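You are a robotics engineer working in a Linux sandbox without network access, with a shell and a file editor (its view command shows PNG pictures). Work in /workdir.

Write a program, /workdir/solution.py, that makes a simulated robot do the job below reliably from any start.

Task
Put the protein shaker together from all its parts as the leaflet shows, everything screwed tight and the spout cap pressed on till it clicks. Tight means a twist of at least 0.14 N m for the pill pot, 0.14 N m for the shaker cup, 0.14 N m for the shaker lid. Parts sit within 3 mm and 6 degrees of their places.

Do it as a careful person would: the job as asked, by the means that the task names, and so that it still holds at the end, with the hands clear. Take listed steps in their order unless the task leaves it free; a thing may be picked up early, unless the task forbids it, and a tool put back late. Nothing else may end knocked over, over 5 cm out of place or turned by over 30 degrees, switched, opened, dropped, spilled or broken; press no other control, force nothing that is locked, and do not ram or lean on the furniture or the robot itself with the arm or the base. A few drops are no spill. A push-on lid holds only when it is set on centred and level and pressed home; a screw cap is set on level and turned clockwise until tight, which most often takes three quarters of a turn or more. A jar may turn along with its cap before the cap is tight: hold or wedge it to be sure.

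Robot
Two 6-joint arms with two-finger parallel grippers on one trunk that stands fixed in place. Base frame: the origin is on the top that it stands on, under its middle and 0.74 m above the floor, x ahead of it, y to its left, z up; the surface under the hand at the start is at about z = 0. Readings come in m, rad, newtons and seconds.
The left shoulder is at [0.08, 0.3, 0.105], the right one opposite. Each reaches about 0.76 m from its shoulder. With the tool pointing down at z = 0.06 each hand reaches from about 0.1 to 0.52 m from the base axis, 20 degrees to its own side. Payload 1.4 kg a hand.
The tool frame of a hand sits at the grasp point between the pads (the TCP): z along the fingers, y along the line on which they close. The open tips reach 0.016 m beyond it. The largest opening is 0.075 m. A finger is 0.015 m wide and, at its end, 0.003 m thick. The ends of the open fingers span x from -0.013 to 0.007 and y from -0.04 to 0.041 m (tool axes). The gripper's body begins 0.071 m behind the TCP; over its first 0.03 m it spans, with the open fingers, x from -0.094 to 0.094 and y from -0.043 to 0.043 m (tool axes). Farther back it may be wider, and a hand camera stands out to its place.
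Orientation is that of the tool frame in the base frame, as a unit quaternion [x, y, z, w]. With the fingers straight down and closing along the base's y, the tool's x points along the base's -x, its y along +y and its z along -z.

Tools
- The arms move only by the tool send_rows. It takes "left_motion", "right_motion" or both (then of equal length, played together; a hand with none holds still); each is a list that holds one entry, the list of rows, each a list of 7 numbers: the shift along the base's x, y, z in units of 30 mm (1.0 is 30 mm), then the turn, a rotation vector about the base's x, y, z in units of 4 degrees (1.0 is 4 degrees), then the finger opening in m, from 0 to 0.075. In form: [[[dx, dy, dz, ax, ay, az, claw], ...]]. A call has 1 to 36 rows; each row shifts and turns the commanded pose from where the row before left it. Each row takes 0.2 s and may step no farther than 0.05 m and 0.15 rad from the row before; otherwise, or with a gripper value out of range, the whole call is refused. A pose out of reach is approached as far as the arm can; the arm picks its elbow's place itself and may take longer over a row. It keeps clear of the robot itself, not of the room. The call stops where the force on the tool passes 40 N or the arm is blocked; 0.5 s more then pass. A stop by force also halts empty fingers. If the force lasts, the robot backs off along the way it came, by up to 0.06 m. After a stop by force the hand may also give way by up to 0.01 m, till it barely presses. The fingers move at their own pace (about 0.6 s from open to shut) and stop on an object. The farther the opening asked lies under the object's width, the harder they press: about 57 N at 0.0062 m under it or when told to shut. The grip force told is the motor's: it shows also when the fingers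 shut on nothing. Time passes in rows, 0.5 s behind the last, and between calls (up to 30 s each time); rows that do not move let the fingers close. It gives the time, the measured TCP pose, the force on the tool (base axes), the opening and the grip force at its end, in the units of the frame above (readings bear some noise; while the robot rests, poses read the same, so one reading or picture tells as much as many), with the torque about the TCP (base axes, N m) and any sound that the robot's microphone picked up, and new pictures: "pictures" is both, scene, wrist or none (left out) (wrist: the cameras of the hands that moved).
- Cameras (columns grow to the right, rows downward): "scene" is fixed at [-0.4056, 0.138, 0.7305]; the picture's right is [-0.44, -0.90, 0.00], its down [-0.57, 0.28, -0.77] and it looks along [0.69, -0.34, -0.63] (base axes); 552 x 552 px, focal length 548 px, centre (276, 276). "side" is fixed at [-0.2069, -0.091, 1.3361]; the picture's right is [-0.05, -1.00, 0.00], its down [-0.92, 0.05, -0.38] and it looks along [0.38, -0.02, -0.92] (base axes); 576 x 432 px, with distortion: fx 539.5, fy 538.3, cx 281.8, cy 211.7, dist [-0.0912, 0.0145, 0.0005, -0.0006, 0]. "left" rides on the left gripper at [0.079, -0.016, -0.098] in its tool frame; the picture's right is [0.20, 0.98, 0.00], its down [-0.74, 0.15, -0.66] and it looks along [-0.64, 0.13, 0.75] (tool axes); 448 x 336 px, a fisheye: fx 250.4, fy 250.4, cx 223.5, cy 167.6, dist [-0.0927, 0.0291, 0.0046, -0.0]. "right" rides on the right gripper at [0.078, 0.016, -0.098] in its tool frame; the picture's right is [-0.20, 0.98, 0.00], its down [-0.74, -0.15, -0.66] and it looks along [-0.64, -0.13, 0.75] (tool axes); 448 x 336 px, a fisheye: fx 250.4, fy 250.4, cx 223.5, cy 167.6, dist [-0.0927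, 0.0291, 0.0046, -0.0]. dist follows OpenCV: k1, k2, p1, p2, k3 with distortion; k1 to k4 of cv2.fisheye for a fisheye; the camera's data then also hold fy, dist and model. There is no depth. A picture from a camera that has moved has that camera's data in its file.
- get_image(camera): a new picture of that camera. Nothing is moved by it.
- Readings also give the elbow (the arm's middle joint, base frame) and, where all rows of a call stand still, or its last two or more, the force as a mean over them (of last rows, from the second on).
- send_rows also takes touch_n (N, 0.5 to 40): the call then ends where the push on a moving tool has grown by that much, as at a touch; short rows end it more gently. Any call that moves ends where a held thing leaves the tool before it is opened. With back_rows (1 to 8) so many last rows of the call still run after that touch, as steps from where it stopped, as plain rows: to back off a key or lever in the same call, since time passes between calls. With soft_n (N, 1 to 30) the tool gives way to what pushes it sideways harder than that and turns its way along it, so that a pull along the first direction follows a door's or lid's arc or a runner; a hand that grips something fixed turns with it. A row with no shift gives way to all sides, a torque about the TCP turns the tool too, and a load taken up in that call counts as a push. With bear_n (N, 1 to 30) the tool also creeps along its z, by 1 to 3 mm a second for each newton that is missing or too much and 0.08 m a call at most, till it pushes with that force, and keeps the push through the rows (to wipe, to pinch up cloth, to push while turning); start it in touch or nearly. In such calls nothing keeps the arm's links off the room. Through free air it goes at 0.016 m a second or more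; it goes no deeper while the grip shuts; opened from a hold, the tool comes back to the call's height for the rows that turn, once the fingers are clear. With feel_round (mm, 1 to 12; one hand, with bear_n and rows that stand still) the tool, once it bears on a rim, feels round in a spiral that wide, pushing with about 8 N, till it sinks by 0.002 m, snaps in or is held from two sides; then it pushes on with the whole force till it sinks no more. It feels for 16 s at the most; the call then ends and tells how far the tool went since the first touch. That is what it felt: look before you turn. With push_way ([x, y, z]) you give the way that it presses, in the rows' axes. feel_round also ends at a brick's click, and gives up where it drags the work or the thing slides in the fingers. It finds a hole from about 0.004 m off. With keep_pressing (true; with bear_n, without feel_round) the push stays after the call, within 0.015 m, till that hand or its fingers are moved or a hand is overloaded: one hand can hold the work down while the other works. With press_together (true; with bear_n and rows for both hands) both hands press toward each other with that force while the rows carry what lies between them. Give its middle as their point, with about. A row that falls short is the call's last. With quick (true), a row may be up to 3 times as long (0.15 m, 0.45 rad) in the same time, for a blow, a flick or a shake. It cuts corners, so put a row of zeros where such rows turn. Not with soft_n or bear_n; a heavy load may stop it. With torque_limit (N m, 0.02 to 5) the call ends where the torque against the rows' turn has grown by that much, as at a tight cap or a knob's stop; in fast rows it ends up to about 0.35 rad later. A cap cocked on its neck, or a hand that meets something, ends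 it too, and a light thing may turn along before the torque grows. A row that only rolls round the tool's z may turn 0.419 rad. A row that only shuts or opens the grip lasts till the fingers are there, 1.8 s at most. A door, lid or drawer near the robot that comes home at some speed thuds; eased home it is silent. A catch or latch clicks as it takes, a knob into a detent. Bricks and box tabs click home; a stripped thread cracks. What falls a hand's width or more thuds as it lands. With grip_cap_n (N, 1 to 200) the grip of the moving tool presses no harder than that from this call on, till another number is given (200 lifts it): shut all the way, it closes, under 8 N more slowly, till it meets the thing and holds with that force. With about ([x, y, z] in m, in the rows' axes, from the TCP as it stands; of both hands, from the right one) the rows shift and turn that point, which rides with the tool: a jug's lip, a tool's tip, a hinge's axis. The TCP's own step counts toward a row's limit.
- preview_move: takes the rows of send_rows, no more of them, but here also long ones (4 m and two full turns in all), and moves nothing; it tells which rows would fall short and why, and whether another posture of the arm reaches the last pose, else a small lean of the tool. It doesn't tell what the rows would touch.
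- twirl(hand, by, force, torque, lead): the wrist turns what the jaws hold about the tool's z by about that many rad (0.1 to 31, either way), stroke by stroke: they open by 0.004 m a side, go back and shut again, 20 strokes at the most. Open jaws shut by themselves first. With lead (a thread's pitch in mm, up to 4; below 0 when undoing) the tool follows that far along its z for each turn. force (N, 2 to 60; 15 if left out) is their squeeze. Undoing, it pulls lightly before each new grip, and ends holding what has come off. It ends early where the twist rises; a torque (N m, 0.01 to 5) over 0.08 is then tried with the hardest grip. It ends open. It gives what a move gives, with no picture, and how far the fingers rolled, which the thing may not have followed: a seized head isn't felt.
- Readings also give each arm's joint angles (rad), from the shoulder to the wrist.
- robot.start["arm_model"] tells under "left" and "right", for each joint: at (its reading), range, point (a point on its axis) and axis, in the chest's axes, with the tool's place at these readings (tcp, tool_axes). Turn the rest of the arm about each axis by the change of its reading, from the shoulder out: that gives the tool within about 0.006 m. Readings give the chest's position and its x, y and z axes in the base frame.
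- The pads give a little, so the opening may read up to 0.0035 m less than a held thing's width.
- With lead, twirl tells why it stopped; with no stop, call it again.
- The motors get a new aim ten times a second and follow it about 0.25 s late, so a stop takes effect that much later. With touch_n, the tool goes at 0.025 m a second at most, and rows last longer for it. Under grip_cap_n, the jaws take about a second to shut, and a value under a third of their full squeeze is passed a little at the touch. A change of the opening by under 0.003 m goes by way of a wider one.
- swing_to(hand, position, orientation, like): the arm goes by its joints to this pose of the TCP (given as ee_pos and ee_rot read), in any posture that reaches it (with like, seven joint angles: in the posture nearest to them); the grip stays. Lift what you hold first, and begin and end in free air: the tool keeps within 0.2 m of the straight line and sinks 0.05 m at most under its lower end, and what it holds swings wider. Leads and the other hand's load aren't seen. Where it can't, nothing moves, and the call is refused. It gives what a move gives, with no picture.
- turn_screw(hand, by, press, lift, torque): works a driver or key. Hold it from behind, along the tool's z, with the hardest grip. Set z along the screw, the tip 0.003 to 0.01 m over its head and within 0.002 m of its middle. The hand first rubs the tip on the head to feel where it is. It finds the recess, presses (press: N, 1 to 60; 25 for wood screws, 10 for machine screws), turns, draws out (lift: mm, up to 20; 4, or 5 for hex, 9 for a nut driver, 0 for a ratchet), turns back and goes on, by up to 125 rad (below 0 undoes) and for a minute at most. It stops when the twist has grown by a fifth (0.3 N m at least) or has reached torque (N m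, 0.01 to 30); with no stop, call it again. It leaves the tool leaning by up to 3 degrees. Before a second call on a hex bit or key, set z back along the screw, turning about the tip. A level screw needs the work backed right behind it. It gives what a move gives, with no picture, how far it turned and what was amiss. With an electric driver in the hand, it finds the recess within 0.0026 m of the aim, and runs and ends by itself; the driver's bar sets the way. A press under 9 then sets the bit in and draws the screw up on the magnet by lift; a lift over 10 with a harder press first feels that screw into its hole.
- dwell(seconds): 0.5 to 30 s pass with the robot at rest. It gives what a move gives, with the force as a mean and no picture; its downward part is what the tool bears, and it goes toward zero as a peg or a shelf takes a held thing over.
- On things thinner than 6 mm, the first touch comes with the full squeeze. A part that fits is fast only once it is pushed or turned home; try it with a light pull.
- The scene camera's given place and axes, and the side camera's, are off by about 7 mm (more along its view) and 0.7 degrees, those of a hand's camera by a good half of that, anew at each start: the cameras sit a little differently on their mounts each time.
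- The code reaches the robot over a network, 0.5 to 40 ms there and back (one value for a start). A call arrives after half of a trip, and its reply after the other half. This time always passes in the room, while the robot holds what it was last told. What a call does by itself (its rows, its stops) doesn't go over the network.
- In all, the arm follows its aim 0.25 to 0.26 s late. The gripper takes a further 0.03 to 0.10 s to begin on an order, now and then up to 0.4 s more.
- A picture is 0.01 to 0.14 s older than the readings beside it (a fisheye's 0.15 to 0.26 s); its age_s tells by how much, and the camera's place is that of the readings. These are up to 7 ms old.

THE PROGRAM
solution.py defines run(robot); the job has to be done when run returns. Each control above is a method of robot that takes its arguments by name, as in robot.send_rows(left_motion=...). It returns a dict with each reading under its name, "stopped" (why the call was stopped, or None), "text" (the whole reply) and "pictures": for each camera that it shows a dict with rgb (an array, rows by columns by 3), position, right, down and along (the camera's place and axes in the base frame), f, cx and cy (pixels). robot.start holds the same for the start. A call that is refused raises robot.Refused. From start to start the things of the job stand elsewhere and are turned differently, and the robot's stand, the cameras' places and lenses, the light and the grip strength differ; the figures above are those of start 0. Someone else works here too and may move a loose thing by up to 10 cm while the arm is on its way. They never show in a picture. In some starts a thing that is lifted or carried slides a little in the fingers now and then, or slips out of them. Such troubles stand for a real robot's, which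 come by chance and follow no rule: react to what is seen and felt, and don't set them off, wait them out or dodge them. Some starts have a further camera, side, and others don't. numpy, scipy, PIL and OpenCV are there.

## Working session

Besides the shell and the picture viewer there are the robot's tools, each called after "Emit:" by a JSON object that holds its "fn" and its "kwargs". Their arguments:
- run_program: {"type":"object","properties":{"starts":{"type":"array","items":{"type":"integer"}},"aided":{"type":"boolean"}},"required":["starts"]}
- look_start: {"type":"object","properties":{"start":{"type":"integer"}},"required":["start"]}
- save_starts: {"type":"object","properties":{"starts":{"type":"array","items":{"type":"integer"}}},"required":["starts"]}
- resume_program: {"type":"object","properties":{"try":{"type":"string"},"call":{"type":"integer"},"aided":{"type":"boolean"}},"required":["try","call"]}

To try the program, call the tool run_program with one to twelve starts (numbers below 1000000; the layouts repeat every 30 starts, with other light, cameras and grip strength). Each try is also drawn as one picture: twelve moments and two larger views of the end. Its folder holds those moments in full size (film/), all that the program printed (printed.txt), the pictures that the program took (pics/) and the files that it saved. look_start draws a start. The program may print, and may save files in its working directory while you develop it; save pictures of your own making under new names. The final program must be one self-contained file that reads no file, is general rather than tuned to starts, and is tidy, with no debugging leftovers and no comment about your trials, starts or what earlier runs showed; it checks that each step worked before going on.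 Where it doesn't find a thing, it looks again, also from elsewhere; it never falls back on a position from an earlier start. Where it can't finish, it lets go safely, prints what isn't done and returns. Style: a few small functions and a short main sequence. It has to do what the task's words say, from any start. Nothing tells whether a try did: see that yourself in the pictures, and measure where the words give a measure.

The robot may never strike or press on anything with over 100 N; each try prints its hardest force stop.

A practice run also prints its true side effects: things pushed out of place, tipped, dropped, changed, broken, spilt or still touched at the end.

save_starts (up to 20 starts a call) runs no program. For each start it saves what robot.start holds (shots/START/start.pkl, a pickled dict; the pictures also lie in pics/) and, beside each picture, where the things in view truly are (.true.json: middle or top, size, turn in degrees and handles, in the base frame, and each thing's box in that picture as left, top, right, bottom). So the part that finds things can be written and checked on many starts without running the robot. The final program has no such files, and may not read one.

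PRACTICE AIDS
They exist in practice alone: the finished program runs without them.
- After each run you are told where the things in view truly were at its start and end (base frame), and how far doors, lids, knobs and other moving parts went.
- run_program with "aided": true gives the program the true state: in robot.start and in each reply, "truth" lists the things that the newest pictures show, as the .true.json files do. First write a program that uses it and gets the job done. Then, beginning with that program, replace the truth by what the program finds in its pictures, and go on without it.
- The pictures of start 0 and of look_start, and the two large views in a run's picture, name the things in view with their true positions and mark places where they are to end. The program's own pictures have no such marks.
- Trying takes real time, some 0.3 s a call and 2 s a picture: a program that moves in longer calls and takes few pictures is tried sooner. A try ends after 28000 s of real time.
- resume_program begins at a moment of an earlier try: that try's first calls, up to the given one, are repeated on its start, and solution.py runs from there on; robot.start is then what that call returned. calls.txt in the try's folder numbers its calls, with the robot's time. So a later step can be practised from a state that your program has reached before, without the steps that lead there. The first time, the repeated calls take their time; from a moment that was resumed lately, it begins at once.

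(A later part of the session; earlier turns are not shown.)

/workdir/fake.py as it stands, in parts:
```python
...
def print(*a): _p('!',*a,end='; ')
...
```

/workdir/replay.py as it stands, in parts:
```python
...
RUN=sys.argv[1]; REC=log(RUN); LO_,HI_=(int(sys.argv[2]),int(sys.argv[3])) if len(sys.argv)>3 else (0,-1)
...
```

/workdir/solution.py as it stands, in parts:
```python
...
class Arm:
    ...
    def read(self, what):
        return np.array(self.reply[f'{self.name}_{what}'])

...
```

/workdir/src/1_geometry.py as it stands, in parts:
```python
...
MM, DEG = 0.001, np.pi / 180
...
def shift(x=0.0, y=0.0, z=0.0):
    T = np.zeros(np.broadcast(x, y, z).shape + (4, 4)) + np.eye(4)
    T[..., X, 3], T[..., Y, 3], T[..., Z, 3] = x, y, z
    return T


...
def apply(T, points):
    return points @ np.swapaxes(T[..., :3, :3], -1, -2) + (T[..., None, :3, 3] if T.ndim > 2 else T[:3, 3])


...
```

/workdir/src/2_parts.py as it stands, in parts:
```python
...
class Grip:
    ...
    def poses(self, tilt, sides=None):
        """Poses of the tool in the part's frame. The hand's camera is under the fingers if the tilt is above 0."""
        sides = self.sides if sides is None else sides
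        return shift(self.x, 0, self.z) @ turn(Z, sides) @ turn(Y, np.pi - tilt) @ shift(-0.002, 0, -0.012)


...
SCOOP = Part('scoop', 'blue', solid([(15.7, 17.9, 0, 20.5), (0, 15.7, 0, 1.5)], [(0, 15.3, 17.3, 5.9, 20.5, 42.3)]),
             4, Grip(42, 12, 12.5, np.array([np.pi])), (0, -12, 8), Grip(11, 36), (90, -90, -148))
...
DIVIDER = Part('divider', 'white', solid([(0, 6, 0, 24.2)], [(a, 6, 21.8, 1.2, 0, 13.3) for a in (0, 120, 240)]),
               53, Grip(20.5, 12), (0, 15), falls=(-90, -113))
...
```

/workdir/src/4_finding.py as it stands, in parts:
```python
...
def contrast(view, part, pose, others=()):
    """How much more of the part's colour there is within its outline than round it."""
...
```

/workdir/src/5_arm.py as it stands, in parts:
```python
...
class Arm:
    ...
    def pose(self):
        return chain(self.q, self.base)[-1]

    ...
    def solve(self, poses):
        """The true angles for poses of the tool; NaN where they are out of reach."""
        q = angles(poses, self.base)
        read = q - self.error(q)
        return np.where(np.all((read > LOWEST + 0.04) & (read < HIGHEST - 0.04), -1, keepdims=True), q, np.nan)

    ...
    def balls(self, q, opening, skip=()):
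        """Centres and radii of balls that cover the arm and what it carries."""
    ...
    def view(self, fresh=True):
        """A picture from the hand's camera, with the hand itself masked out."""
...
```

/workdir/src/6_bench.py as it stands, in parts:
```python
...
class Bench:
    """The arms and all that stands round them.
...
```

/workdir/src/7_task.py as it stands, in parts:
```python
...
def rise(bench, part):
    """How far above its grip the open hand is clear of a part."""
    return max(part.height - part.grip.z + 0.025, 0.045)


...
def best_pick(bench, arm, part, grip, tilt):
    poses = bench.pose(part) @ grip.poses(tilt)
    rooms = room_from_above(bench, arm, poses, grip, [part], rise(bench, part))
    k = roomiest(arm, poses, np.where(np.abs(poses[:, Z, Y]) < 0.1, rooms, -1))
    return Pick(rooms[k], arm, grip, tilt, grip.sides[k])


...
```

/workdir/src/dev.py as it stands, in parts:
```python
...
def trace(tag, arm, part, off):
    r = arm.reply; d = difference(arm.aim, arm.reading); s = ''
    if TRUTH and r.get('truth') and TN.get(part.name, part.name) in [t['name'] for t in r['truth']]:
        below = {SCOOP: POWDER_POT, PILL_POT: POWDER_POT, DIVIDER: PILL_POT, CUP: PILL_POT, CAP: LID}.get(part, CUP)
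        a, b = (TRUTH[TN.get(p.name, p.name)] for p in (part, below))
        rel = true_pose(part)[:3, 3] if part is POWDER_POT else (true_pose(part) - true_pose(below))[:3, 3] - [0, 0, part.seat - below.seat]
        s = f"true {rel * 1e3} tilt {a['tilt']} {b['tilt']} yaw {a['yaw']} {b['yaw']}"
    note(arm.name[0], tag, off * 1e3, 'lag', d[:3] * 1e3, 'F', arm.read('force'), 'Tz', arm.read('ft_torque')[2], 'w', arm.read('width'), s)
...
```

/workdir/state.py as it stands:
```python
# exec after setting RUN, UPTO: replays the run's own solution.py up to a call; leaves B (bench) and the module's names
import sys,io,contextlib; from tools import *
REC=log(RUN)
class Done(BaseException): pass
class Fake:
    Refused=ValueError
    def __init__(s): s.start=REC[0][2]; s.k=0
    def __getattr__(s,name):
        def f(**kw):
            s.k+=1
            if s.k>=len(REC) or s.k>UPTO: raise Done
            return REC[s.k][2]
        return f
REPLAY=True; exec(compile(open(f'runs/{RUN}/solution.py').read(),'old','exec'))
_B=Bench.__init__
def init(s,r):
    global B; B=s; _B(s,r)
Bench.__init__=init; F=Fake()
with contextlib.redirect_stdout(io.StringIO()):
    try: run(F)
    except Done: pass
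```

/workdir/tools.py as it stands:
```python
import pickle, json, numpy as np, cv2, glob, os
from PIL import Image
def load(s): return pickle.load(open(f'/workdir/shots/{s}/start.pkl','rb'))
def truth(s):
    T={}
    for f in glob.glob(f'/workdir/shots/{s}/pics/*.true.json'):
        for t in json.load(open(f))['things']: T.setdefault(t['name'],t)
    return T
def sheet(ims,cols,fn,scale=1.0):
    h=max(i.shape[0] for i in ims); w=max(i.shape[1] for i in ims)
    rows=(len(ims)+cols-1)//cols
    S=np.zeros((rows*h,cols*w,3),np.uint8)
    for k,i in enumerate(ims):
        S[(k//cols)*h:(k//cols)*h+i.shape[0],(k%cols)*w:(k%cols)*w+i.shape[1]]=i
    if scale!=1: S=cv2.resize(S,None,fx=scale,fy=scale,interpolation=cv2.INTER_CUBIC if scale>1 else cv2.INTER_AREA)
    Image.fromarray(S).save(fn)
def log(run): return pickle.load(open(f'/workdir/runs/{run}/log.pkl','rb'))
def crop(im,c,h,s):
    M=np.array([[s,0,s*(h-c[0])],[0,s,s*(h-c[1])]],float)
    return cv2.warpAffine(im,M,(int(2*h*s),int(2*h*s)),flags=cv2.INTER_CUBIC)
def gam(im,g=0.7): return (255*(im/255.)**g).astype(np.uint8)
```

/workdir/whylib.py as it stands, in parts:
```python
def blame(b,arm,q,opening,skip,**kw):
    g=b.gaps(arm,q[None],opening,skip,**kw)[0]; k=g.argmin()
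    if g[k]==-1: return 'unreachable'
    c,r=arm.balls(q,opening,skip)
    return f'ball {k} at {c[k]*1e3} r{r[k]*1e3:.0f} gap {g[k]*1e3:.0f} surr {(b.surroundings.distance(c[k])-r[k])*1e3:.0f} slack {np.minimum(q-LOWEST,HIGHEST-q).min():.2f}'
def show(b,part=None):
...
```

```bash
cd /workdir; cat > tr.sh <<'E'
#!/bin/bash
# ./tr.sh RUN from-regex [n]
grep -v ' eye s' runs/$1/trace.txt | sed 's/ lag \[[^]]*\]//; s/sd \[[^]]*\] //; s/the commanded pose is now the measured one//; s/  */ /g' | cut -c1-170 | sed -n "/$2/,\$p" | head -${3:-40}
E
chmod +x tr.sh; for r in 33 30 47; do echo "--- $r"; grep -h 'twist\|stroke\|hold\|torque' runs/029_start$r/trace.txt | sed 's/\[0. 0. 0.\] //; s/ lag \[[^]]*\]//; s/TEXT stopped in \(row [0-9]*\).*/\1 STOP/; s/  */ /g' | cut -c1-120 | head -${N:-42}; done | head -100
```

```text
--- 33
#123 twist left 12.494 [60. 70. 70. 20.]
#135 l hold F [-1. 1. 1.] Tz 0.000 w 0.057 true [299. 75. 0.] tilt 0 0 yaw 35.0 -130.0
#146 r hold F [1.1 0.2 0.3] Tz 0.060 w 0.0492 true [300. 74. 0.] tilt 0 0 yaw 35.0 -130.0
#149 r stroke 49 of 0 F [-0.2 -0.2 2.2] Tz 0.050 w 0.0492 true [0. 0. 4.] tilt 0 0 yaw 179.0 35.0
#155 r stroke 49 of 49 F [-0.7 -2.3 0.9] Tz 0.010 w 0.049 true [0. 0. 4.] tilt 0 0 yaw 130.0 34.0
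#161 r stroke 49 of 98 F [-0.8 3. 0.8] Tz -0.010 w 0.0486 true [0. 0. 3.] tilt 0 0 yaw 80.0 35.0
#167 r stroke 49 of 147 F [-1.6 -2.1 2.2] Tz 0.090 w 0.0482 true [0. 0. 3.] tilt 0 0 yaw 31.0 35.0
#173 r stroke 50 of 196 F [-1.8 -3.4 1.7] Tz 0.070 w 0.0486 true [0. 1. 3.] tilt 0 0 yaw -18.0 35.0
#179 r stroke 49 of 246 F [-0.4 -1.2 -0.1] Tz 0.050 w 0.049 true [0. 0. 2.] tilt 0 0 yaw -67.0 35.0
#185 r stroke 49 of 296 F [-0.5 -0.3 0.5] Tz 0.010 w 0.049 true [0. 0. 2.] tilt 0 0 yaw -117.0 34.0
#191 r stroke 49 of 345 F [-1.6 -3.7 3.5] Tz 0.080 w 0.0487 true [0. 0. 1.] tilt 0 0 yaw -166.0 34.0
#197 r stroke 49 of 394 F [-4.2 -6.3 2.5] Tz 0.070 w 0.0479 true [0. 0. 1.] tilt 0 0 yaw 145.0 35.0
#203 r stroke 49 of 443 F [-0.8 -3.9 1. ] Tz 0.090 w 0.0485 true [0. 0. 1.] tilt 0 0 yaw 95.0 35.0
#208 row 15 STOP
#209 r stroke 48 of 493 F [-0.8 2.5 0.4] Tz -0.020 w 0.0488 true [0. 0. 0.] tilt 0 0 yaw 48.0 34.0
#214 row 3 STOP
#215 r stroke 2 of 540 F [-2.1 -2.9 1.5] Tz -0.090 w 0.0492 true [0. 1. 0.] tilt 1 1 yaw 46.0 31.0
#220 row 3 STOP
#221 r stroke 3 of 542 F [-2.2 -2.4 -0.3] Tz -0.070 w 0.0491 true [0. 0. 0.] tilt 1 1 yaw 43.0 28.0
#338 twist left 14.692 [ 75. 60. 105. 15.]
#347 l hold F [ 0.3 -0.6 0.4] Tz 0.020 w 0.0568 true [298. 75. 0.] tilt 0 0 yaw 28.0 -128.0
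#358 r hold F [-0.2 0.1 0. ] Tz 0.010 w 0.0566 true [298. 75. 0.] tilt 0 0 yaw 28.0 -128.0
#361 r stroke 89 of 0 F [-0.1 2.7 3.7] Tz 0.030 w 0.0566 true [0. 0. 4.5] tilt 0 0 yaw 142.0 43.0
#367 r stroke 89 of 89 F [ 0. -3.8 -3.6] Tz 0.070 w 0.0568 true [0. 0. 3.5] tilt 0 0 yaw 53.0 43.0
#373 r stroke 89 of 178 F [0. 0.3 1.1] Tz 0.060 w 0.0568 true [0. 0. 3.5] tilt 0 0 yaw -37.0 43.0
#379 r stroke 90 of 267 F [-0.7 -3.9 -1.5] Tz 0.040 w 0.0568 true [0. 0. 2.5] tilt 0 0 yaw -126.0 43.0
#385 r stroke 89 of 357 F [-0.8 -5.1 -3.1] Tz 0.010 w 0.0568 true [1. 0. 1.5] tilt 0 0 yaw 144.0 43.0
#391 r stroke 89 of 446 F [-1.2 -1.9 1.2] Tz 0.270 w 0.0569 true [0. 0. 0.5] tilt 0 0 yaw 56.0 42.0
#396 row 3 STOP
#397 r stroke 4 of 535 F [-3.2 -1.3 -1.3] Tz 0.000 w 0.0571 true [0. 1. 0.5] tilt 0 0 yaw 51.0 42.0
#402 row 2 STOP
#403 r stroke 0 of 539 F [ 0.9 1.4 -0.5] Tz -0.080 w 0.0566 true [0. 1. 0.5] tilt 0 0 yaw 51.0 41.0
#578 twist left 12.000 [-90. 60. 110. 10.]
#595 twist left 12.579 [-90. 60. 110. 10.]
#610 twist left 12.512 [-90. 60. 110. 10.]
#625 twist left 12.801 [-90. 60. 110. 10.]
--- 30
#200 twist right 12.231 [-60. 70. -10. -60.]
#208 r hold F [-0.4 -0.4 -0.5] Tz -0.040 w 0.0569 true [332. 33. 0.] tilt 0 0 yaw -83.0 151.0
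#218 l hold F [-0.7 -0.4 -0.5] Tz 0.100 w 0.0489 true [331. 33. 0.] tilt 0 0 yaw -83.0 151.0
#221 l stroke 49 of 0 F [-2.4 2.1 -1.7] Tz 0.040 w 0.0489 true [0. 0. 4.] tilt 0 0 yaw 128.0 -83.0
#227 l stroke 49 of 49 F [-1.3 0.5 -2.4] Tz 0.060 w 0.0489 true [ 0. -1. 4.] tilt 0 0 yaw 79.0 -83.0
#233 l stroke 49 of 98 F [-4. 2.5 -0.1] Tz 0.100 w 0.0489 true [1. 0. 3.] tilt 1 1 yaw 29.0 -83.0
#239 l stroke 49 of 148 F [-0.5 2. -0.3] Tz -0.040 w 0.0486 true [0. 0. 3.] tilt 0 0 yaw -20.0 -83.0
#245 l stroke 49 of 197 F [-3.4 3.3 1.3] Tz 0.060 w 0.0484 true [0. 0. 3.] tilt 0 0 yaw -69.0 -83.0
#251 l stroke 49 of 246 F [-4.5 5.6 2.6] Tz 0.010 w 0.0486 true [0. 0. 2.] tilt 1 1 yaw -118.0 -83.0
#257 l stroke 49 of 295 F [-4.3 3.8 1.9] Tz 0.080 w 0.0486 true [ 0. -1. 2.] tilt 1 1 yaw -167.0 -83.0
#263 l stroke 49 of 344 F [-3.3 4.5 1.7] Tz 0.080 w 0.0491 true [0. 0. 1.] tilt 1 1 yaw 145.0 -83.0
#269 l stroke 49 of 393 F [-1.1 5.6 2.3] Tz -0.040 w 0.0489 true [ 1. -1. 1.] tilt 2 2 yaw 97.0 -83.0
#275 l stroke 49 of 442 F [-2.9 1.7 -0.9] Tz 0.090 w 0.0484 true [0. 0. 0.] tilt 1 1 yaw 48.0 -83.0
#281 l stroke 48 of 490 F [-2.5 0.9 -1.6] Tz 0.260 w 0.0484 true [ 0. -1. 0.] tilt 1 1 yaw 0.0 -84.0
#286 row 3 STOP
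#287 l stroke 4 of 538 F [-1.1 2.6 0.3] Tz -0.040 w 0.0484 true [0. 0. 0.] tilt 0 0 yaw -4.0 -85.0
#292 row 3 STOP
#293 l stroke 2 of 542 F [-1.7 2.7 -0.2] Tz -0.130 w 0.0489 true [1. 0. 0.] tilt 0 0 yaw -7.0 -88.0
#413 twist right 12.121 [-60. 45. 0. -90.]
#423 r hold F [0.4 0.5 0.4] Tz 0.000 w 0.0567 true [333. 36. 0.] tilt 0 0 yaw -88.0 -176.0
#433 l hold F [-0.8 -0.1 -0.4] Tz -0.010 w 0.0569 true [333. 37. 0.] tilt 0 0 yaw -88.0 -176.0
#436 l stroke 89 of 0 F [ 2.5 -1.5 2.3] Tz 0.020 w 0.0569 true [0. 0. 4.5] tilt 0 0 yaw 94.0 -7.0
#442 l stroke 89 of 89 F [ 1.4 -0.2 1.4] Tz 0.020 w 0.0569 true [0. 0. 3.5] tilt 0 0 yaw 5.0 -7.0
#448 l stroke 89 of 179 F [-0.7 -1.5 -2.4] Tz 0.110 w 0.0569 true [1. 0. 3.5] tilt 0 0 yaw -85.0 -7.0
#454 l stroke 89 of 268 F [ 0.6 -0.9 2.1] Tz 0.030 w 0.0569 true [0. 0. 2.5] tilt 0 0 yaw -174.0 -7.0
#460 l stroke 89 of 358 F [-3.6 0.3 -1.2] Tz 0.080 w 0.0569 true [0. 0. 1.5] tilt 0 0 yaw 96.0 -7.0
#466 l stroke 89 of 447 F [-4.6 1.5 -3.2] Tz 0.220 w 0.0569 true [1. 0. 0.5] tilt 1 1 yaw 7.0 -7.0
#471 row 3 STOP
#472 l stroke 3 of 536 F [ 0.2 2.6 -0.4] Tz -0.070 w 0.0567 true [1. 1. 0.5] tilt 1 1 yaw 5.0 -7.0
#477 row 3 STOP
#478 l stroke 1 of 539 F [-0.7 2.8 -0.5] Tz -0.070 w 0.0569 true [1. 0. 0.5] tilt 1 1 yaw 4.0 -8.0
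#669 twist left 23.955 [-60. 60. 100. 10.]
#685 twist left 25.920 [-60. 60. 100. 10.]
#700 twist left 25.857 [-60. 60. 100. 10.]
#715 twist left 25.221 [-60. 60. 100. 10.]
--- 47
#147 twist right 14.140 [-75. 70. -45. -85.]
#160 r hold F [-0.9 0.2 0.4] Tz 0.000 w 0.0562 true [264. -35. 0.] tilt 0 0 yaw -39.0 142.0
#171 l hold F [ 0.4 -1. -0.3] Tz -0.040 w 0.049 true [264. -35. 0.] tilt 0 0 yaw -39.0 142.0
#174 l stroke 39 of 0 F [-2.6 2.2 0.2] Tz 0.060 w 0.049 true [0. 0. 4.] tilt 0 0 yaw 27.0 -39.0
#180 l stroke 39 of 39 F [-3.7 2.1 0.3] Tz 0.030 w 0.049 true [0. 0. 4.] tilt 0 0 yaw -12.0 -39.0
#186 l stroke 40 of 79 F [-2.7 1.5 2.1] Tz 0.050 w 0.0483 true [ 0. -1. 4.] tilt 0 1 yaw -52.0 -39.0
#192 l stroke 40 of 119 F [-1.5 0.2 -0.1] Tz 0.080 w 0.0486 true [1. 0. 3.] tilt 1 1 yaw -92.0 -39.0
#198 l stroke 40 of 158 F [-2.7 2.4 1.2] Tz 0.090 w 0.049 true [ 0. -1. 3.] tilt 0 0 yaw -131.0 -39.0
#204 l stroke 40 of 198 F [-0.9 1.8 -0.5] Tz 0.050 w 0.049 true [ 0. -1. 3.] tilt 1 1 yaw -170.0 -39.0
#210 l stroke 40 of 237 F [-1.2 4.1 0. ] Tz 0.040 w 0.0483 true [0. 0. 2.] tilt 1 1 yaw 151.0 -39.0
#216 l stroke 40 of 277 F [-1.9 2.7 0.5] Tz 0.080 w 0.0486 true [0. 0. 2.] tilt 1 1 yaw 111.0 -39.0
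#222 l stroke 40 of 317 F [-2.1 1.3 -1.5] Tz 0.080 w 0.049 true [ 1. -1. 2.] tilt 1 1 yaw 72.0 -39.0
#228 l stroke 40 of 357 F [-1.6 1.9 -0.5] Tz 0.000 w 0.0486 true [ 0. -1. 1.] tilt 1 1 yaw 33.0 -39.0
#234 l stroke 40 of 397 F [-1.6 1.8 -0.4] Tz 0.050 w 0.0483 true [ 0. -1. 1.] tilt 1 1 yaw -6.0 -39.0
#240 l stroke 40 of 436 F [ 0.6 -0.3 3.1] Tz 0.030 w 0.049 true [0. 0. 1.] tilt 1 1 yaw -46.0 -39.0
#246 l stroke 40 of 477 F [-0.8 1.4 -0.3] Tz 0.080 w 0.049 true [ 0. -1. 0.] tilt 0 0 yaw -86.0 -39.0
#251 row 12 STOP
#252 l stroke 33 of 517 F [ 2.4 -1. -0.4] Tz -0.110 w 0.0486 true [1. 0. 0.] tilt 1 1 yaw -115.0 -41.0
#257 row 3 STOP
#258 l stroke 1 of 550 F [0.6 2.1 0. ] Tz -0.060 w 0.0486 true [0. 0. 0.] tilt 1 1 yaw -117.0 -43.0
#263 row 3 STOP
#264 l stroke 3 of 551 F [-2. 5.3 -0.7] Tz -0.060 w 0.0486 true [1. 0. 0.] tilt 2 2 yaw -119.0 -44.0
```

```bash
cd /workdir; echo --94; grep -A40 '== put_on scoop' runs/029_start94/trace.txt | sed 's/ lag \[[^]]*\]//; s/  */ /g' | cut -c1-150 | sed -n '1,34p'; echo --47; ./tr.sh 029_start47 '== put_on divider' 14; echo --39; ./tr.sh 029_start39 '== choose' 14; echo --50; ./tr.sh 029_start50 '== tighten' 8; echo --30; ./tr.sh 029_start30 '== choose' 16; cat whylib.py
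```

```text
--94
#64 == put_on scoop
#64 relocate scoop right -0.990 0.017
#66 look right scoop [-0.2 -0.1 -0.1]
#81 look left scoop [ 0. 0.1 -0. ]
#87 watch [75. 30.] 0.350 worth 2.4 room 0.030 clear 0.037
#96 l eye s 0.35 0.44 [-0.4 -0.2 61.2]
#96 r eye s 0.44 0.45 [ 0.2 0. 61.6]
#96 l sd [0.4 0.4 0.8] [-0.1 -0.1 61.7] F [ 1.7 -1.4 -0.4] Tz 0.040 w 0.0106 true [ 0. -1. 59.] tilt 1 0 yaw 17.0 148.0
#104 l eye s 0.33 0.48 [ 0.2 -0.2 53.4]
#104 r eye s 0.41 0.36 [-0.8 -2. 52.6]
#104 l sd [0.4 0.4 0.8] [-0.2 -0.4 52.1] F [ 1. -2.7 0.5] Tz 0.030 w 0.0106 true [ 0. -1. 50.] tilt 1 0 yaw 17.0 148.0
#112 l eye s 0.35 0.49 [ 0.9 -0.1 51. ]
#112 r eye s 0.42 0.42 [-0.7 -3.8 49.7]
#112 l sd [0.4 0.4 0.7] [ 0.3 -0.5 48.7] F [-2.5 2.3 -1.7] Tz 0.000 w 0.0106 true [ 1. -1. 47.] tilt 0 0 yaw 17.0 148.0
#124 l eye s 0.35 0.52 [ 0.9 0.6 41.7]
#124 r eye s 0.42 0.35 [ 0.3 -0.4 41.5]
#124 l sd [0.4 0.3 0.8] [ 0.8 0.6 41.2] F [-0.1 0.3 -0.7] Tz 0.000 w 0.0106 true [ 1. 0. 39.] tilt 1 0 yaw 17.0 148.0
#130 l lowered [0. 0. 1.] F [ 2. -3.6 2.8] Tz 0.030 w 0.0106 true [ 2. -1. 0.] tilt 0 0 yaw 17.0 148.0
#134 l eye s 0.30 0.21 [4.1 1.6 0.9]
#134 r eye s 0.46 0.20 [1.5 1.1 4.9]
#134 l seated sd [0.6 0.6 0.9] [4.5 2.1 3.4] F [-0.8 1.9 -1.5] Tz 0.010 w 0.0157 true [ 0. -1. 0.] tilt 0 0 yaw 22.0 157.0
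#134 PRINT scoop: the scoop does not sit right
#185 relocate scoop right -0.989 0.017
#187 look right scoop None
#200 relocate scoop right -0.989 0.017
#203 look right scoop None
#216 relocate scoop right -0.989 0.017
#219 look right scoop None
#270 relocate scoop right -0.989 0.017
#272 look right scoop None
#323 relocate scoop right -0.989 0.017
#326 look right scoop None
#339 relocate scoop right -0.989 0.017
#342 look right scoop None
--47
#268 == put_on divider
#268 relocate shaker right 0.235 0.235
#268 relocate shaker left 0.235 0.238
#271 look left shaker [ 0.4 0.1 -0.2]
#276 SLID [-0. 2.9 -0.6] [0.7 0.3 1.4] lean 0.1 score 0.57
#283 relocate shaker left 0.240 0.239
#283 relocate shaker right 0.240 0.239
#283 PRINT divider: there is no room to put the divider on
#298 relocate shaker left 0.240 0.239
#298 relocate shaker right 0.240 0.239
#298 PRINT divider: there is no room to put the divider on
#312 relocate shaker left 0.240 0.239
#312 relocate shaker right 0.240 0.239
#312 PRINT divider: there is no room to put the divider on
--39
#34 == choose_site powder pot
#34 relocate shaker left 0.135 0.304
#37 look left shaker [-0.1 -0.1 0.1]
#49 relocate shaker right 0.318 0.311
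#49 relocate shaker left 0.318 0.306
#49 == put_on scoop
#49 relocate shaker right 0.305 0.311
#52 look right shaker [-0.2 -0.3 -0.2]
#57 LOAD NOT SEEN score 0.24
#59 LOAD NOT SEEN score 0.23
#64 relocate shaker right 0.312 0.311
#64 relocate shaker left 0.312 0.311
#64 PRINT scoop: there is no room to put the scoop on
#78 relocate shaker right 0.310 0.309
--50
#127 == tighten pill pot
#127 twist left 12.115 [150. 70. 500. 460.]
#131 look left shaker [ 0.3 -0.3 0.2]
#133 TEXT left hand out of reach, approached as far as the arm can: row 1 (row 1: the arm would meet the robot's body; short by 0.008 m and 0.0 rad)
#133 PRINT pill pot: the left arm cannot reach
#148 twist left 10.229 [150. 62. 500. 440.]
#152 look left shaker [ 0. -0.1 0. ]
#154 TEXT left hand out of reach, approached as far as the arm can: row 1 (row 1: the arm would meet the robot's body; short by 0.006 m and 0.0 rad)
--30
#34 == choose_site powder pot
#34 relocate shaker right 0.331 0.350
#37 look right shaker [-0. -0.1 -0. ]
#43 TEXT stopped in row 9 (right hand): the held thing left the tool; 
#43 PRINT powder pot: stopped in row 9 (right hand): the held thing left the tool; 
#57 relocate shaker right 0.312 0.352
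#59 look right shaker [-0. -0.1 -0. ]
#72 relocate shaker left 0.367 0.352
#72 relocate shaker right 0.367 0.352
#72 == put_on scoop
#75 look left scoop None
#90 look left scoop [-0.1 -0.2 0.1]
#96 watch [75. 42.] 0.280 worth 2.8 room 0.030 clear 0.043
#104 l [ 0.2 -0.7 61.4] F [ 1.6 -2.1 1.3] Tz 0.020 w 0.0107 true [ 0. -1. 59.] tilt 0 0 yaw 135.0 -83.0
#112 l [-1.6 0.8 51.2] F [ 2.9 -3.6 1.1] Tz 0.020 w 0.0107 true [-1. 1. 50.] tilt 0 0 yaw 135.0 -83.0
#117 l [ 0.9 0.1 49.1] F [-2.9 2.3 -1. ] Tz 0.010 w 0.0107 true [ 1. 0. 48.] tilt 0 0 yaw 135.0 -83.0
def blame(b,arm,q,opening,skip,**kw):
    g=b.gaps(arm,q[None],opening,skip,**kw)[0]; k=g.argmin()
    if g[k]==-1: return 'unreachable'
    c,r=arm.balls(q,opening,skip)
    return f'ball {k} at {c[k]*1e3} r{r[k]*1e3:.0f} gap {g[k]*1e3:.0f} surr {(b.surroundings.distance(c[k])-r[k])*1e3:.0f} slack {np.minimum(q-LOWEST,HIGHEST-q).min():.2f}'
def show(b,part=None):
    S=b.surroundings; im=np.zeros(MAP.shape,np.uint8); im[S.table>0]=(0,60,0); im[S.bare>0]=(0,140,0)
    im[S.distance(MAP+[0,0,0.25])<0]+=np.uint8([100,0,0])
    im=cv2.resize(im[::-1,::-1],None,fx=2,fy=2,interpolation=0)
    px=lambda p:(int((MAP_Y[-1]-p[1])/CELL*2),int((MAP_X[-1]-p[0])/CELL*2))
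    for p in b.standing:
        for x,y,r,_ in b.posts(p): cv2.circle(im,px((x,y)),int(r/CELL*2),(255,255,255),1)
        cv2.putText(im,p.name[:6],px(b.pose(p)[:2,3]),0,0.35,(255,255,0))
    for n,t in TRUTH.items(): cv2.circle(im,px(t['centre']),2,(255,0,255),-1)
    for a in b.arms:
        for c,r in zip(*a.balls(a.q,a.opening)): cv2.circle(im,px(c),int(r/CELL*2),(90,90,255),1)
    Image.fromarray(im).save('v/b.png')
    part=part or PARTS[b.done]
    print({p.name:(b.pose(p)[:2,3]*1e3).round() for p in b.standing})
    if part in b.standing:
      for arm in b.arms:
        for tilt in part.tilts:
            c=best_pick(b,arm,part,part.grip,tilt); T=b.pose(part)@part.grip.poses(tilt,c.side)
            print(arm.name,round(tilt/DEG),'seat %.3f'%seat_rooms(b,arm,part,part.grip.poses(tilt,0))[1].max(),'pick %.3f'%c.room,blame(b,arm,arm.solve(T),part.grip.gape,[part],other=b.other(arm).rest))
```

```bash
cd /workdir && cat > why.py <<'E'
# python3 why.py RUN UPTO : replays the run's own program to a call, shows the map (v/RUN.png) and why the next part can't be fetched
import sys; RUN,UPTO=sys.argv[1],int(sys.argv[2])
exec(open('state.py').read()); print=builtins.print
exec(open('whylib.py').read().replace("'v/b.png'","f'v/{RUN}.png'"))
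show(B)
E
(python3 why.py 029_start47 268 > /tmp/a.txt 2>&1 & python3 why.py 029_start39 49 > /tmp/b.txt 2>&1; wait); cat /tmp/a.txt /tmp/b.txt; python3 - <<'E'
from tools import *
sheet([np.array(Image.open(f'v/029_start{k}.png'))[:,100:650] for k in (47,39)],2,'v/b.png')
E
python3 replay.py 029_start94 133 134 runs/029_start94/solution.py | tail -1
```

```text
{'spout cap': array([341.,   4.]), 'cup': array([387., 181.]), 'lid': array([290., 132.]), 'carry loop': array([156.,  13.]), 'mixing grid': array([428., 317.]), 'divider': array([524., 311.]), 'shaker': array([258., -33.])}
left 0 seat 0.008 pick -0.022 ball 24 at [539.1 319.   23.5] r7 gap -22 surr -22 slack 0.16
left 15 seat 0.047 pick -0.023 ball 24 at [540.2 305.3  23.7] r7 gap -23 surr -23 slack 0.33
right 0 seat 0.019 pick -1.000 unreachable
right 15 seat 0.057 pick -1.000 unreachable
{'spout cap': array([ 399., -103.]), 'lid': array([239.,  29.]), 'cup': array([551.,  15.]), 'carry loop': array([436.,  19.]), 'pill pot': array([378., 114.]), 'scoop': array([551., 175.]), 'divider': array([ 475., -152.]), 'mixing grid': array([ 331., -211.]), 'shaker': array([ 190., -104.])}
left 0 seat -1.000 pick -1.000 unreachable
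left -12 seat 0.020 pick -1.000 unreachable
left 8 seat -1.000 pick -1.000 unreachable
right 0 seat 0.026 pick -1.000 unreachable
right -12 seat 0.033 pick -1.000 unreachable
right 8 seat 0.044 pick -1.000 unreachable
#134 PRINT scoop: the scoop does not sit right
```

View /workdir/v/b.png

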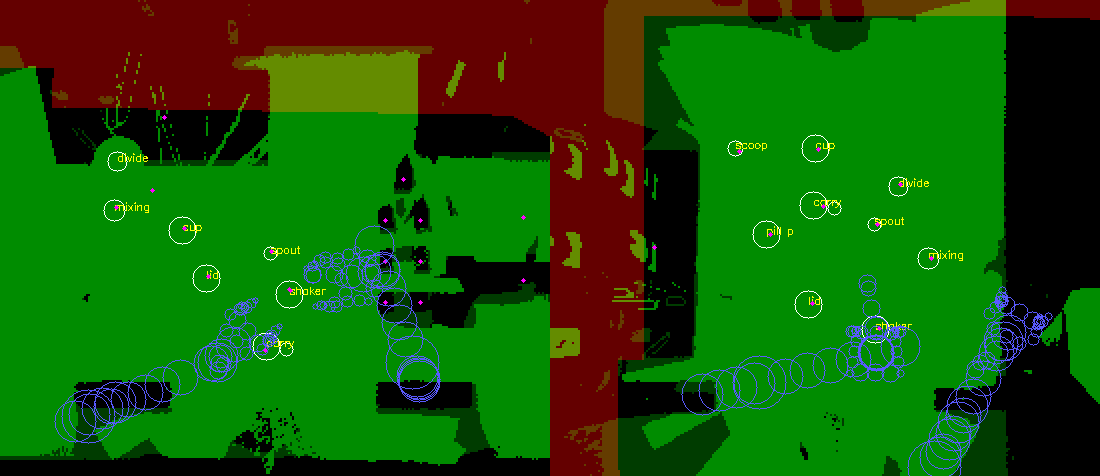

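View /workdir/v/a.png

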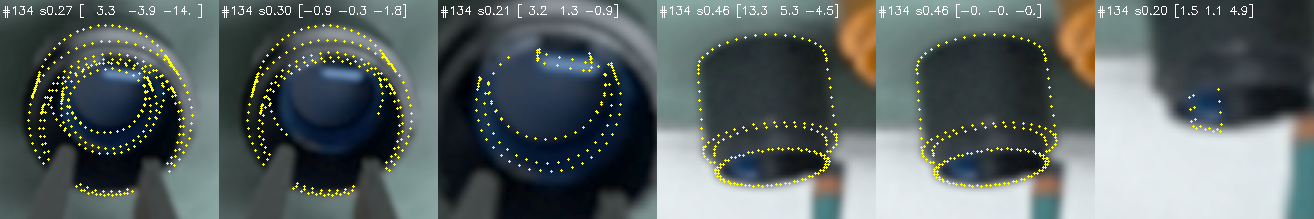

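```bash
cd /workdir && cat > t.py <<'E'
RUN,UPTO='029_start47',34
s=open('state.py').read().replace("_B=Bench.__init__","""_c=candidates; OUT=[]; IMS=[]
def candidates(view,part,others,wanted):
    r=_c(view,part,others,wanted)
    if part is DIVIDER: OUT.append((F.k,view.arm.name if view.arm else 'fixed',[(round(float(l),2),(T[:2,3]*1e3).round().tolist()) for l,T in r if l>0.04]))
    return r
_f=fit_part
def fit_part(view,part,pose,spread,others,lean):
    s=_f(view,part,pose,spread,others,lean)
    if part is DIVIDER and lean==0.05: OUT.append(('measure',round(s.score,2),round(float(contrast(view,part,s.pose,others)),2),s.pose[:3,3]*1e3))
    return s
_B=Bench.__init__""")
exec(s); print=builtins.print
for o in OUT: print(*o)
print(B.surroundings.leaflet[:2,3],apply(inv(B.surroundings.leaflet),B.pose(DIVIDER)[:3,3])*1e3)
E
cat > t2.py <<'E'
RUN,UPTO='029_start50',132
exec(open('state.py').read()); print=builtins.print
exec(open('whylib.py').read()); L=B.arms[0]
q=L.solve(L.target); print(np.degrees(q)); c,r=L.balls(q,.075)
print('trunk',((np.hypot(c[:,0]+.01,c[:,1])-r-.05)*1e3).round()); print('own',((np.hypot(c[:,0]-.06,c[:,1]-.3)-r-.062)*1e3).round()); print(c[:,2]*1e3)
print(blame(B,L,q,.075,[B.shaker]))
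RUN,UPTO='029_start39',49
exec(open('state.py').read()); print=builtins.print
exec(open('whylib.py').read())
for arm in B.arms[:1]:
  for tilt in (15,30,45,55):
    c=best_pick(B,arm,SCOOP,SCOOP.waist,tilt*DEG); T=B.pose(SCOOP)@SCOOP.waist.poses(tilt*DEG,c.side); print(tilt,c.room,np.degrees(c.side),blame(B,arm,arm.solve(T),.054,[SCOOP]),blame(B,arm,arm.solve(shift(z=rise(B,SCOOP))@T),.054,[SCOOP]))
E
(python3 t.py > /tmp/a.txt 2>&1 & python3 t2.py > /tmp/b.txt 2>&1; wait); cat /tmp/a.txt /tmp/b.txt
```

```text
0 fixed [(0.16, [467.0, 244.0])]
0 fixed [(0.12, [482.0, 248.0])]
0 left [(0.12, [470.0, 240.0]), (0.05, [522.0, 125.0])]
0 right []
8 fixed [(0.18, [467.0, 243.0])]
8 fixed []
34 fixed [(0.18, [467.0, 243.0])]
34 fixed []
34 left []
34 left []
34 left []
34 left []
34 left []
34 left []
34 right [(0.08, [581.0, 518.0])]
34 right [(0.05, [482.0, 292.0])]
34 right []
34 right []
34 right []
34 right [(0.22, [487.0, 301.0])]
measure 0.24 0.45 [518.9 310.6   6.6]
measure 0.0 0.0 [525.5 310.    0. ]
measure 0.28 0.38 [527.2 310.2  -0.9]
[0.5 0.2] [ 3.5 85.7  0. ]
[-104.   -15.9  157.6   25.4  -37.3  110.3]
trunk [221. 237. 253. 271. 223. 199. 169. 139. 108.  78.  61.  10.  45.  75. 104.  56.  84. 113.  56.  60. 119. 120.  94.  70. 153. 144. 146. 132. 143. 128. 142. 127. 135.  91.  77.  74.  58.  60.  43.
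  49.  33.  30.]
own [-98. -83. -67. -49. -97. -75. -45. -15.  16.  46.  63. 106. 117.  90.  63. 150. 126. 105.  79.  71. 152. 150. 124. 104. 158. 142. 139. 118. 124.  95. 111.  75.  64. 206. 194. 194. 175. 187. 162.
 182. 152. 154.]
[182.7 240.4 298.1 359.7 387.5 357.6 319.9 281.5 243.  204.5 132.4 151.4  39.8  39.8  39.8  93.5  93.5  93.5  85.3 112.1 165.4 182.4 155.5 132.1  26.9  34.4  46.2  37.4  54.9  38.3  71.7  31.8  17.7
  26.9  34.4  46.2  37.4  54.9  38.3  71.7  31.8  17.7]
ball 11 at [ 14.   97.5 151.4] r40 gap 10 surr 89 slack 0.13
15 -1.0 0.0 ball 0 at [133.  283.1 144.4] r42 gap -18 surr -18 slack 0.31 unreachable
30 -0.008586029627569318 45.0 ball 0 at [118.9 281.  161.8] r42 gap -9 surr -9 slack 0.72 ball 0 at [118.4 281.3 162.4] r42 gap -9 surr -9 slack 0.55
45 -0.0020910675282633934 59.99999999999999 ball 0 at [114.7 274.5 163.2] r42 gap -2 surr -2 slack 0.82 ball 0 at [113.1 275.3 164.9] r42 gap -2 surr -2 slack 0.66
55 -0.004944204221653356 45.0 ball 21 at [419.6  86.5   9.1] r18 gap -5 surr 123 slack 0.85 ball 0 at [100.1 279.7 174.9] r42 gap -2 surr -2 slack 0.85
```

```bash
cd /workdir && for d in runs/029*; do echo $d $(stat -c %y $d/solution.py | cut -c12-19) $(stat -c %y $d/log.pkl | cut -c12-19) $(du -sh $d | cut -f1); done; df -h /workdir | tail -1; python3 - <<'E'
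from tools import *
L=log('029_start30')
for k in range(36,46):
    n,kw,r=L[k]; T={t['name']:t for t in r.get('truth') or []}; t=T.get('powder pot',{})
    print(k,len(kw.get('right_motion',[[]])[0]),'%.1f'%r['time'],r['right_ee_pos'],r['right_width'],t.get('centre'),t.get('tilt'))
E
grep -h 'SLID\|LOAD NOT' runs/029*/trace.txt | cut -c1-100 | head -40; grep -c . runs/029*/trace.txt; grep -h 'look.*None' runs/029_start{30,33,47,50}/trace.txt
```

```text
runs/029_start30 12:16:54 12:49:40 124M
runs/029_start33 12:16:53 12:47:08 102M
runs/029_start39 12:17:29 12:27:55 39M
runs/029_start47 12:17:22 12:36:46 58M
runs/029_start50 12:16:53 12:29:34 57M
runs/029_start94 12:16:52 13:05:06 249M
/dev/vda        252G  4.2G   77G   6% /
36 19 123.9 [0.3014, -0.0121, 0.0887] 0.0749 [0.306, -0.023, 0.025] 0
37 1 124.6 [0.3015, -0.0121, 0.0887] 0.0749 [0.306, -0.023, 0.025] 0
38 1 125.7 [0.2998, -0.0097, 0.0764] 0.0749 [0.306, -0.023, 0.025] 0
39 4 127.0 [0.3004, -0.0089, 0.0349] 0.0749 [0.306, -0.023, 0.025] 0
40 1 128.5 [0.2993, -0.0084, 0.0346] 0.0567 [0.306, -0.022, 0.025] 0
41 5 130.0 [0.2996, -0.009, 0.083] 0.0567 [0.306, -0.022, 0.072] 0
42 1 130.7 [0.2996, -0.009, 0.083] 0.0567 [0.306, -0.022, 0.072] 0
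43 36 133.0 [0.3006, -0.0264, 0.1041] 0.0 [0.293, -0.045, 0.025] 0
44 1 133.7 [0.3005, -0.0265, 0.104] 0.0 [0.293, -0.045, 0.025] 0
45 19 138.1 [0.2507, -0.3614, 0.3138] 0.0 [0.293, -0.045, 0.025] 0
#57 LOAD NOT SEEN score 0.24
#59 LOAD NOT SEEN score 0.23
#276 SLID [-0.   2.9 -0.6] [0.7 0.3 1.4] lean 0.1 score 0.57
runs/029_start30/trace.txt:218
runs/029_start33/trace.txt:192
runs/029_start39/trace.txt:22
runs/029_start47/trace.txt:87
runs/029_start50/trace.txt:60
runs/029_start94/trace.txt:66
#75 look left scoop None
#672 look left shaker None
#687 look left shaker None
#702 look left shaker None
#718 look left shaker None
#581 look left shaker None
#597 look left shaker None
#612 look left shaker None
#628 look left shaker None
```

```bash
cd /workdir && ls && wc -l src/*.py
```

```text
__pycache__
bear.py
bear2.py
bear3.py
build.sh
bundle.py
cal.pkl
cal.py
cal2.py
cases
col.py
dbg.py
det.py
det2.py
dims.py
dry.sh
ed.py
ekf.py
fake.py
fingers.py
hd.py
hyst.py
models.py
off.pkl
old
ontable.py
ov.py
pics
replay.py
room.py
runs
sc.py
seatev.py
seats.py
shots
solution.py
src
start0
state.py
stiff.py
t.py
t2.py
tools.py
tr.sh
v
why.py
whylib.py
  178 src/1_geometry.py
   69 src/2_parts.py
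  179 src/3_vision.py
  138 src/4_finding.py
  162 src/5_arm.py
  332 src/6_bench.py
  553 src/7_task.py
   33 src/aided.py
   47 src/dev.py
  245 src/old_task.py
   11 src/x.py
   12 src/y.py
    7 src/z.py
 1966 total
```

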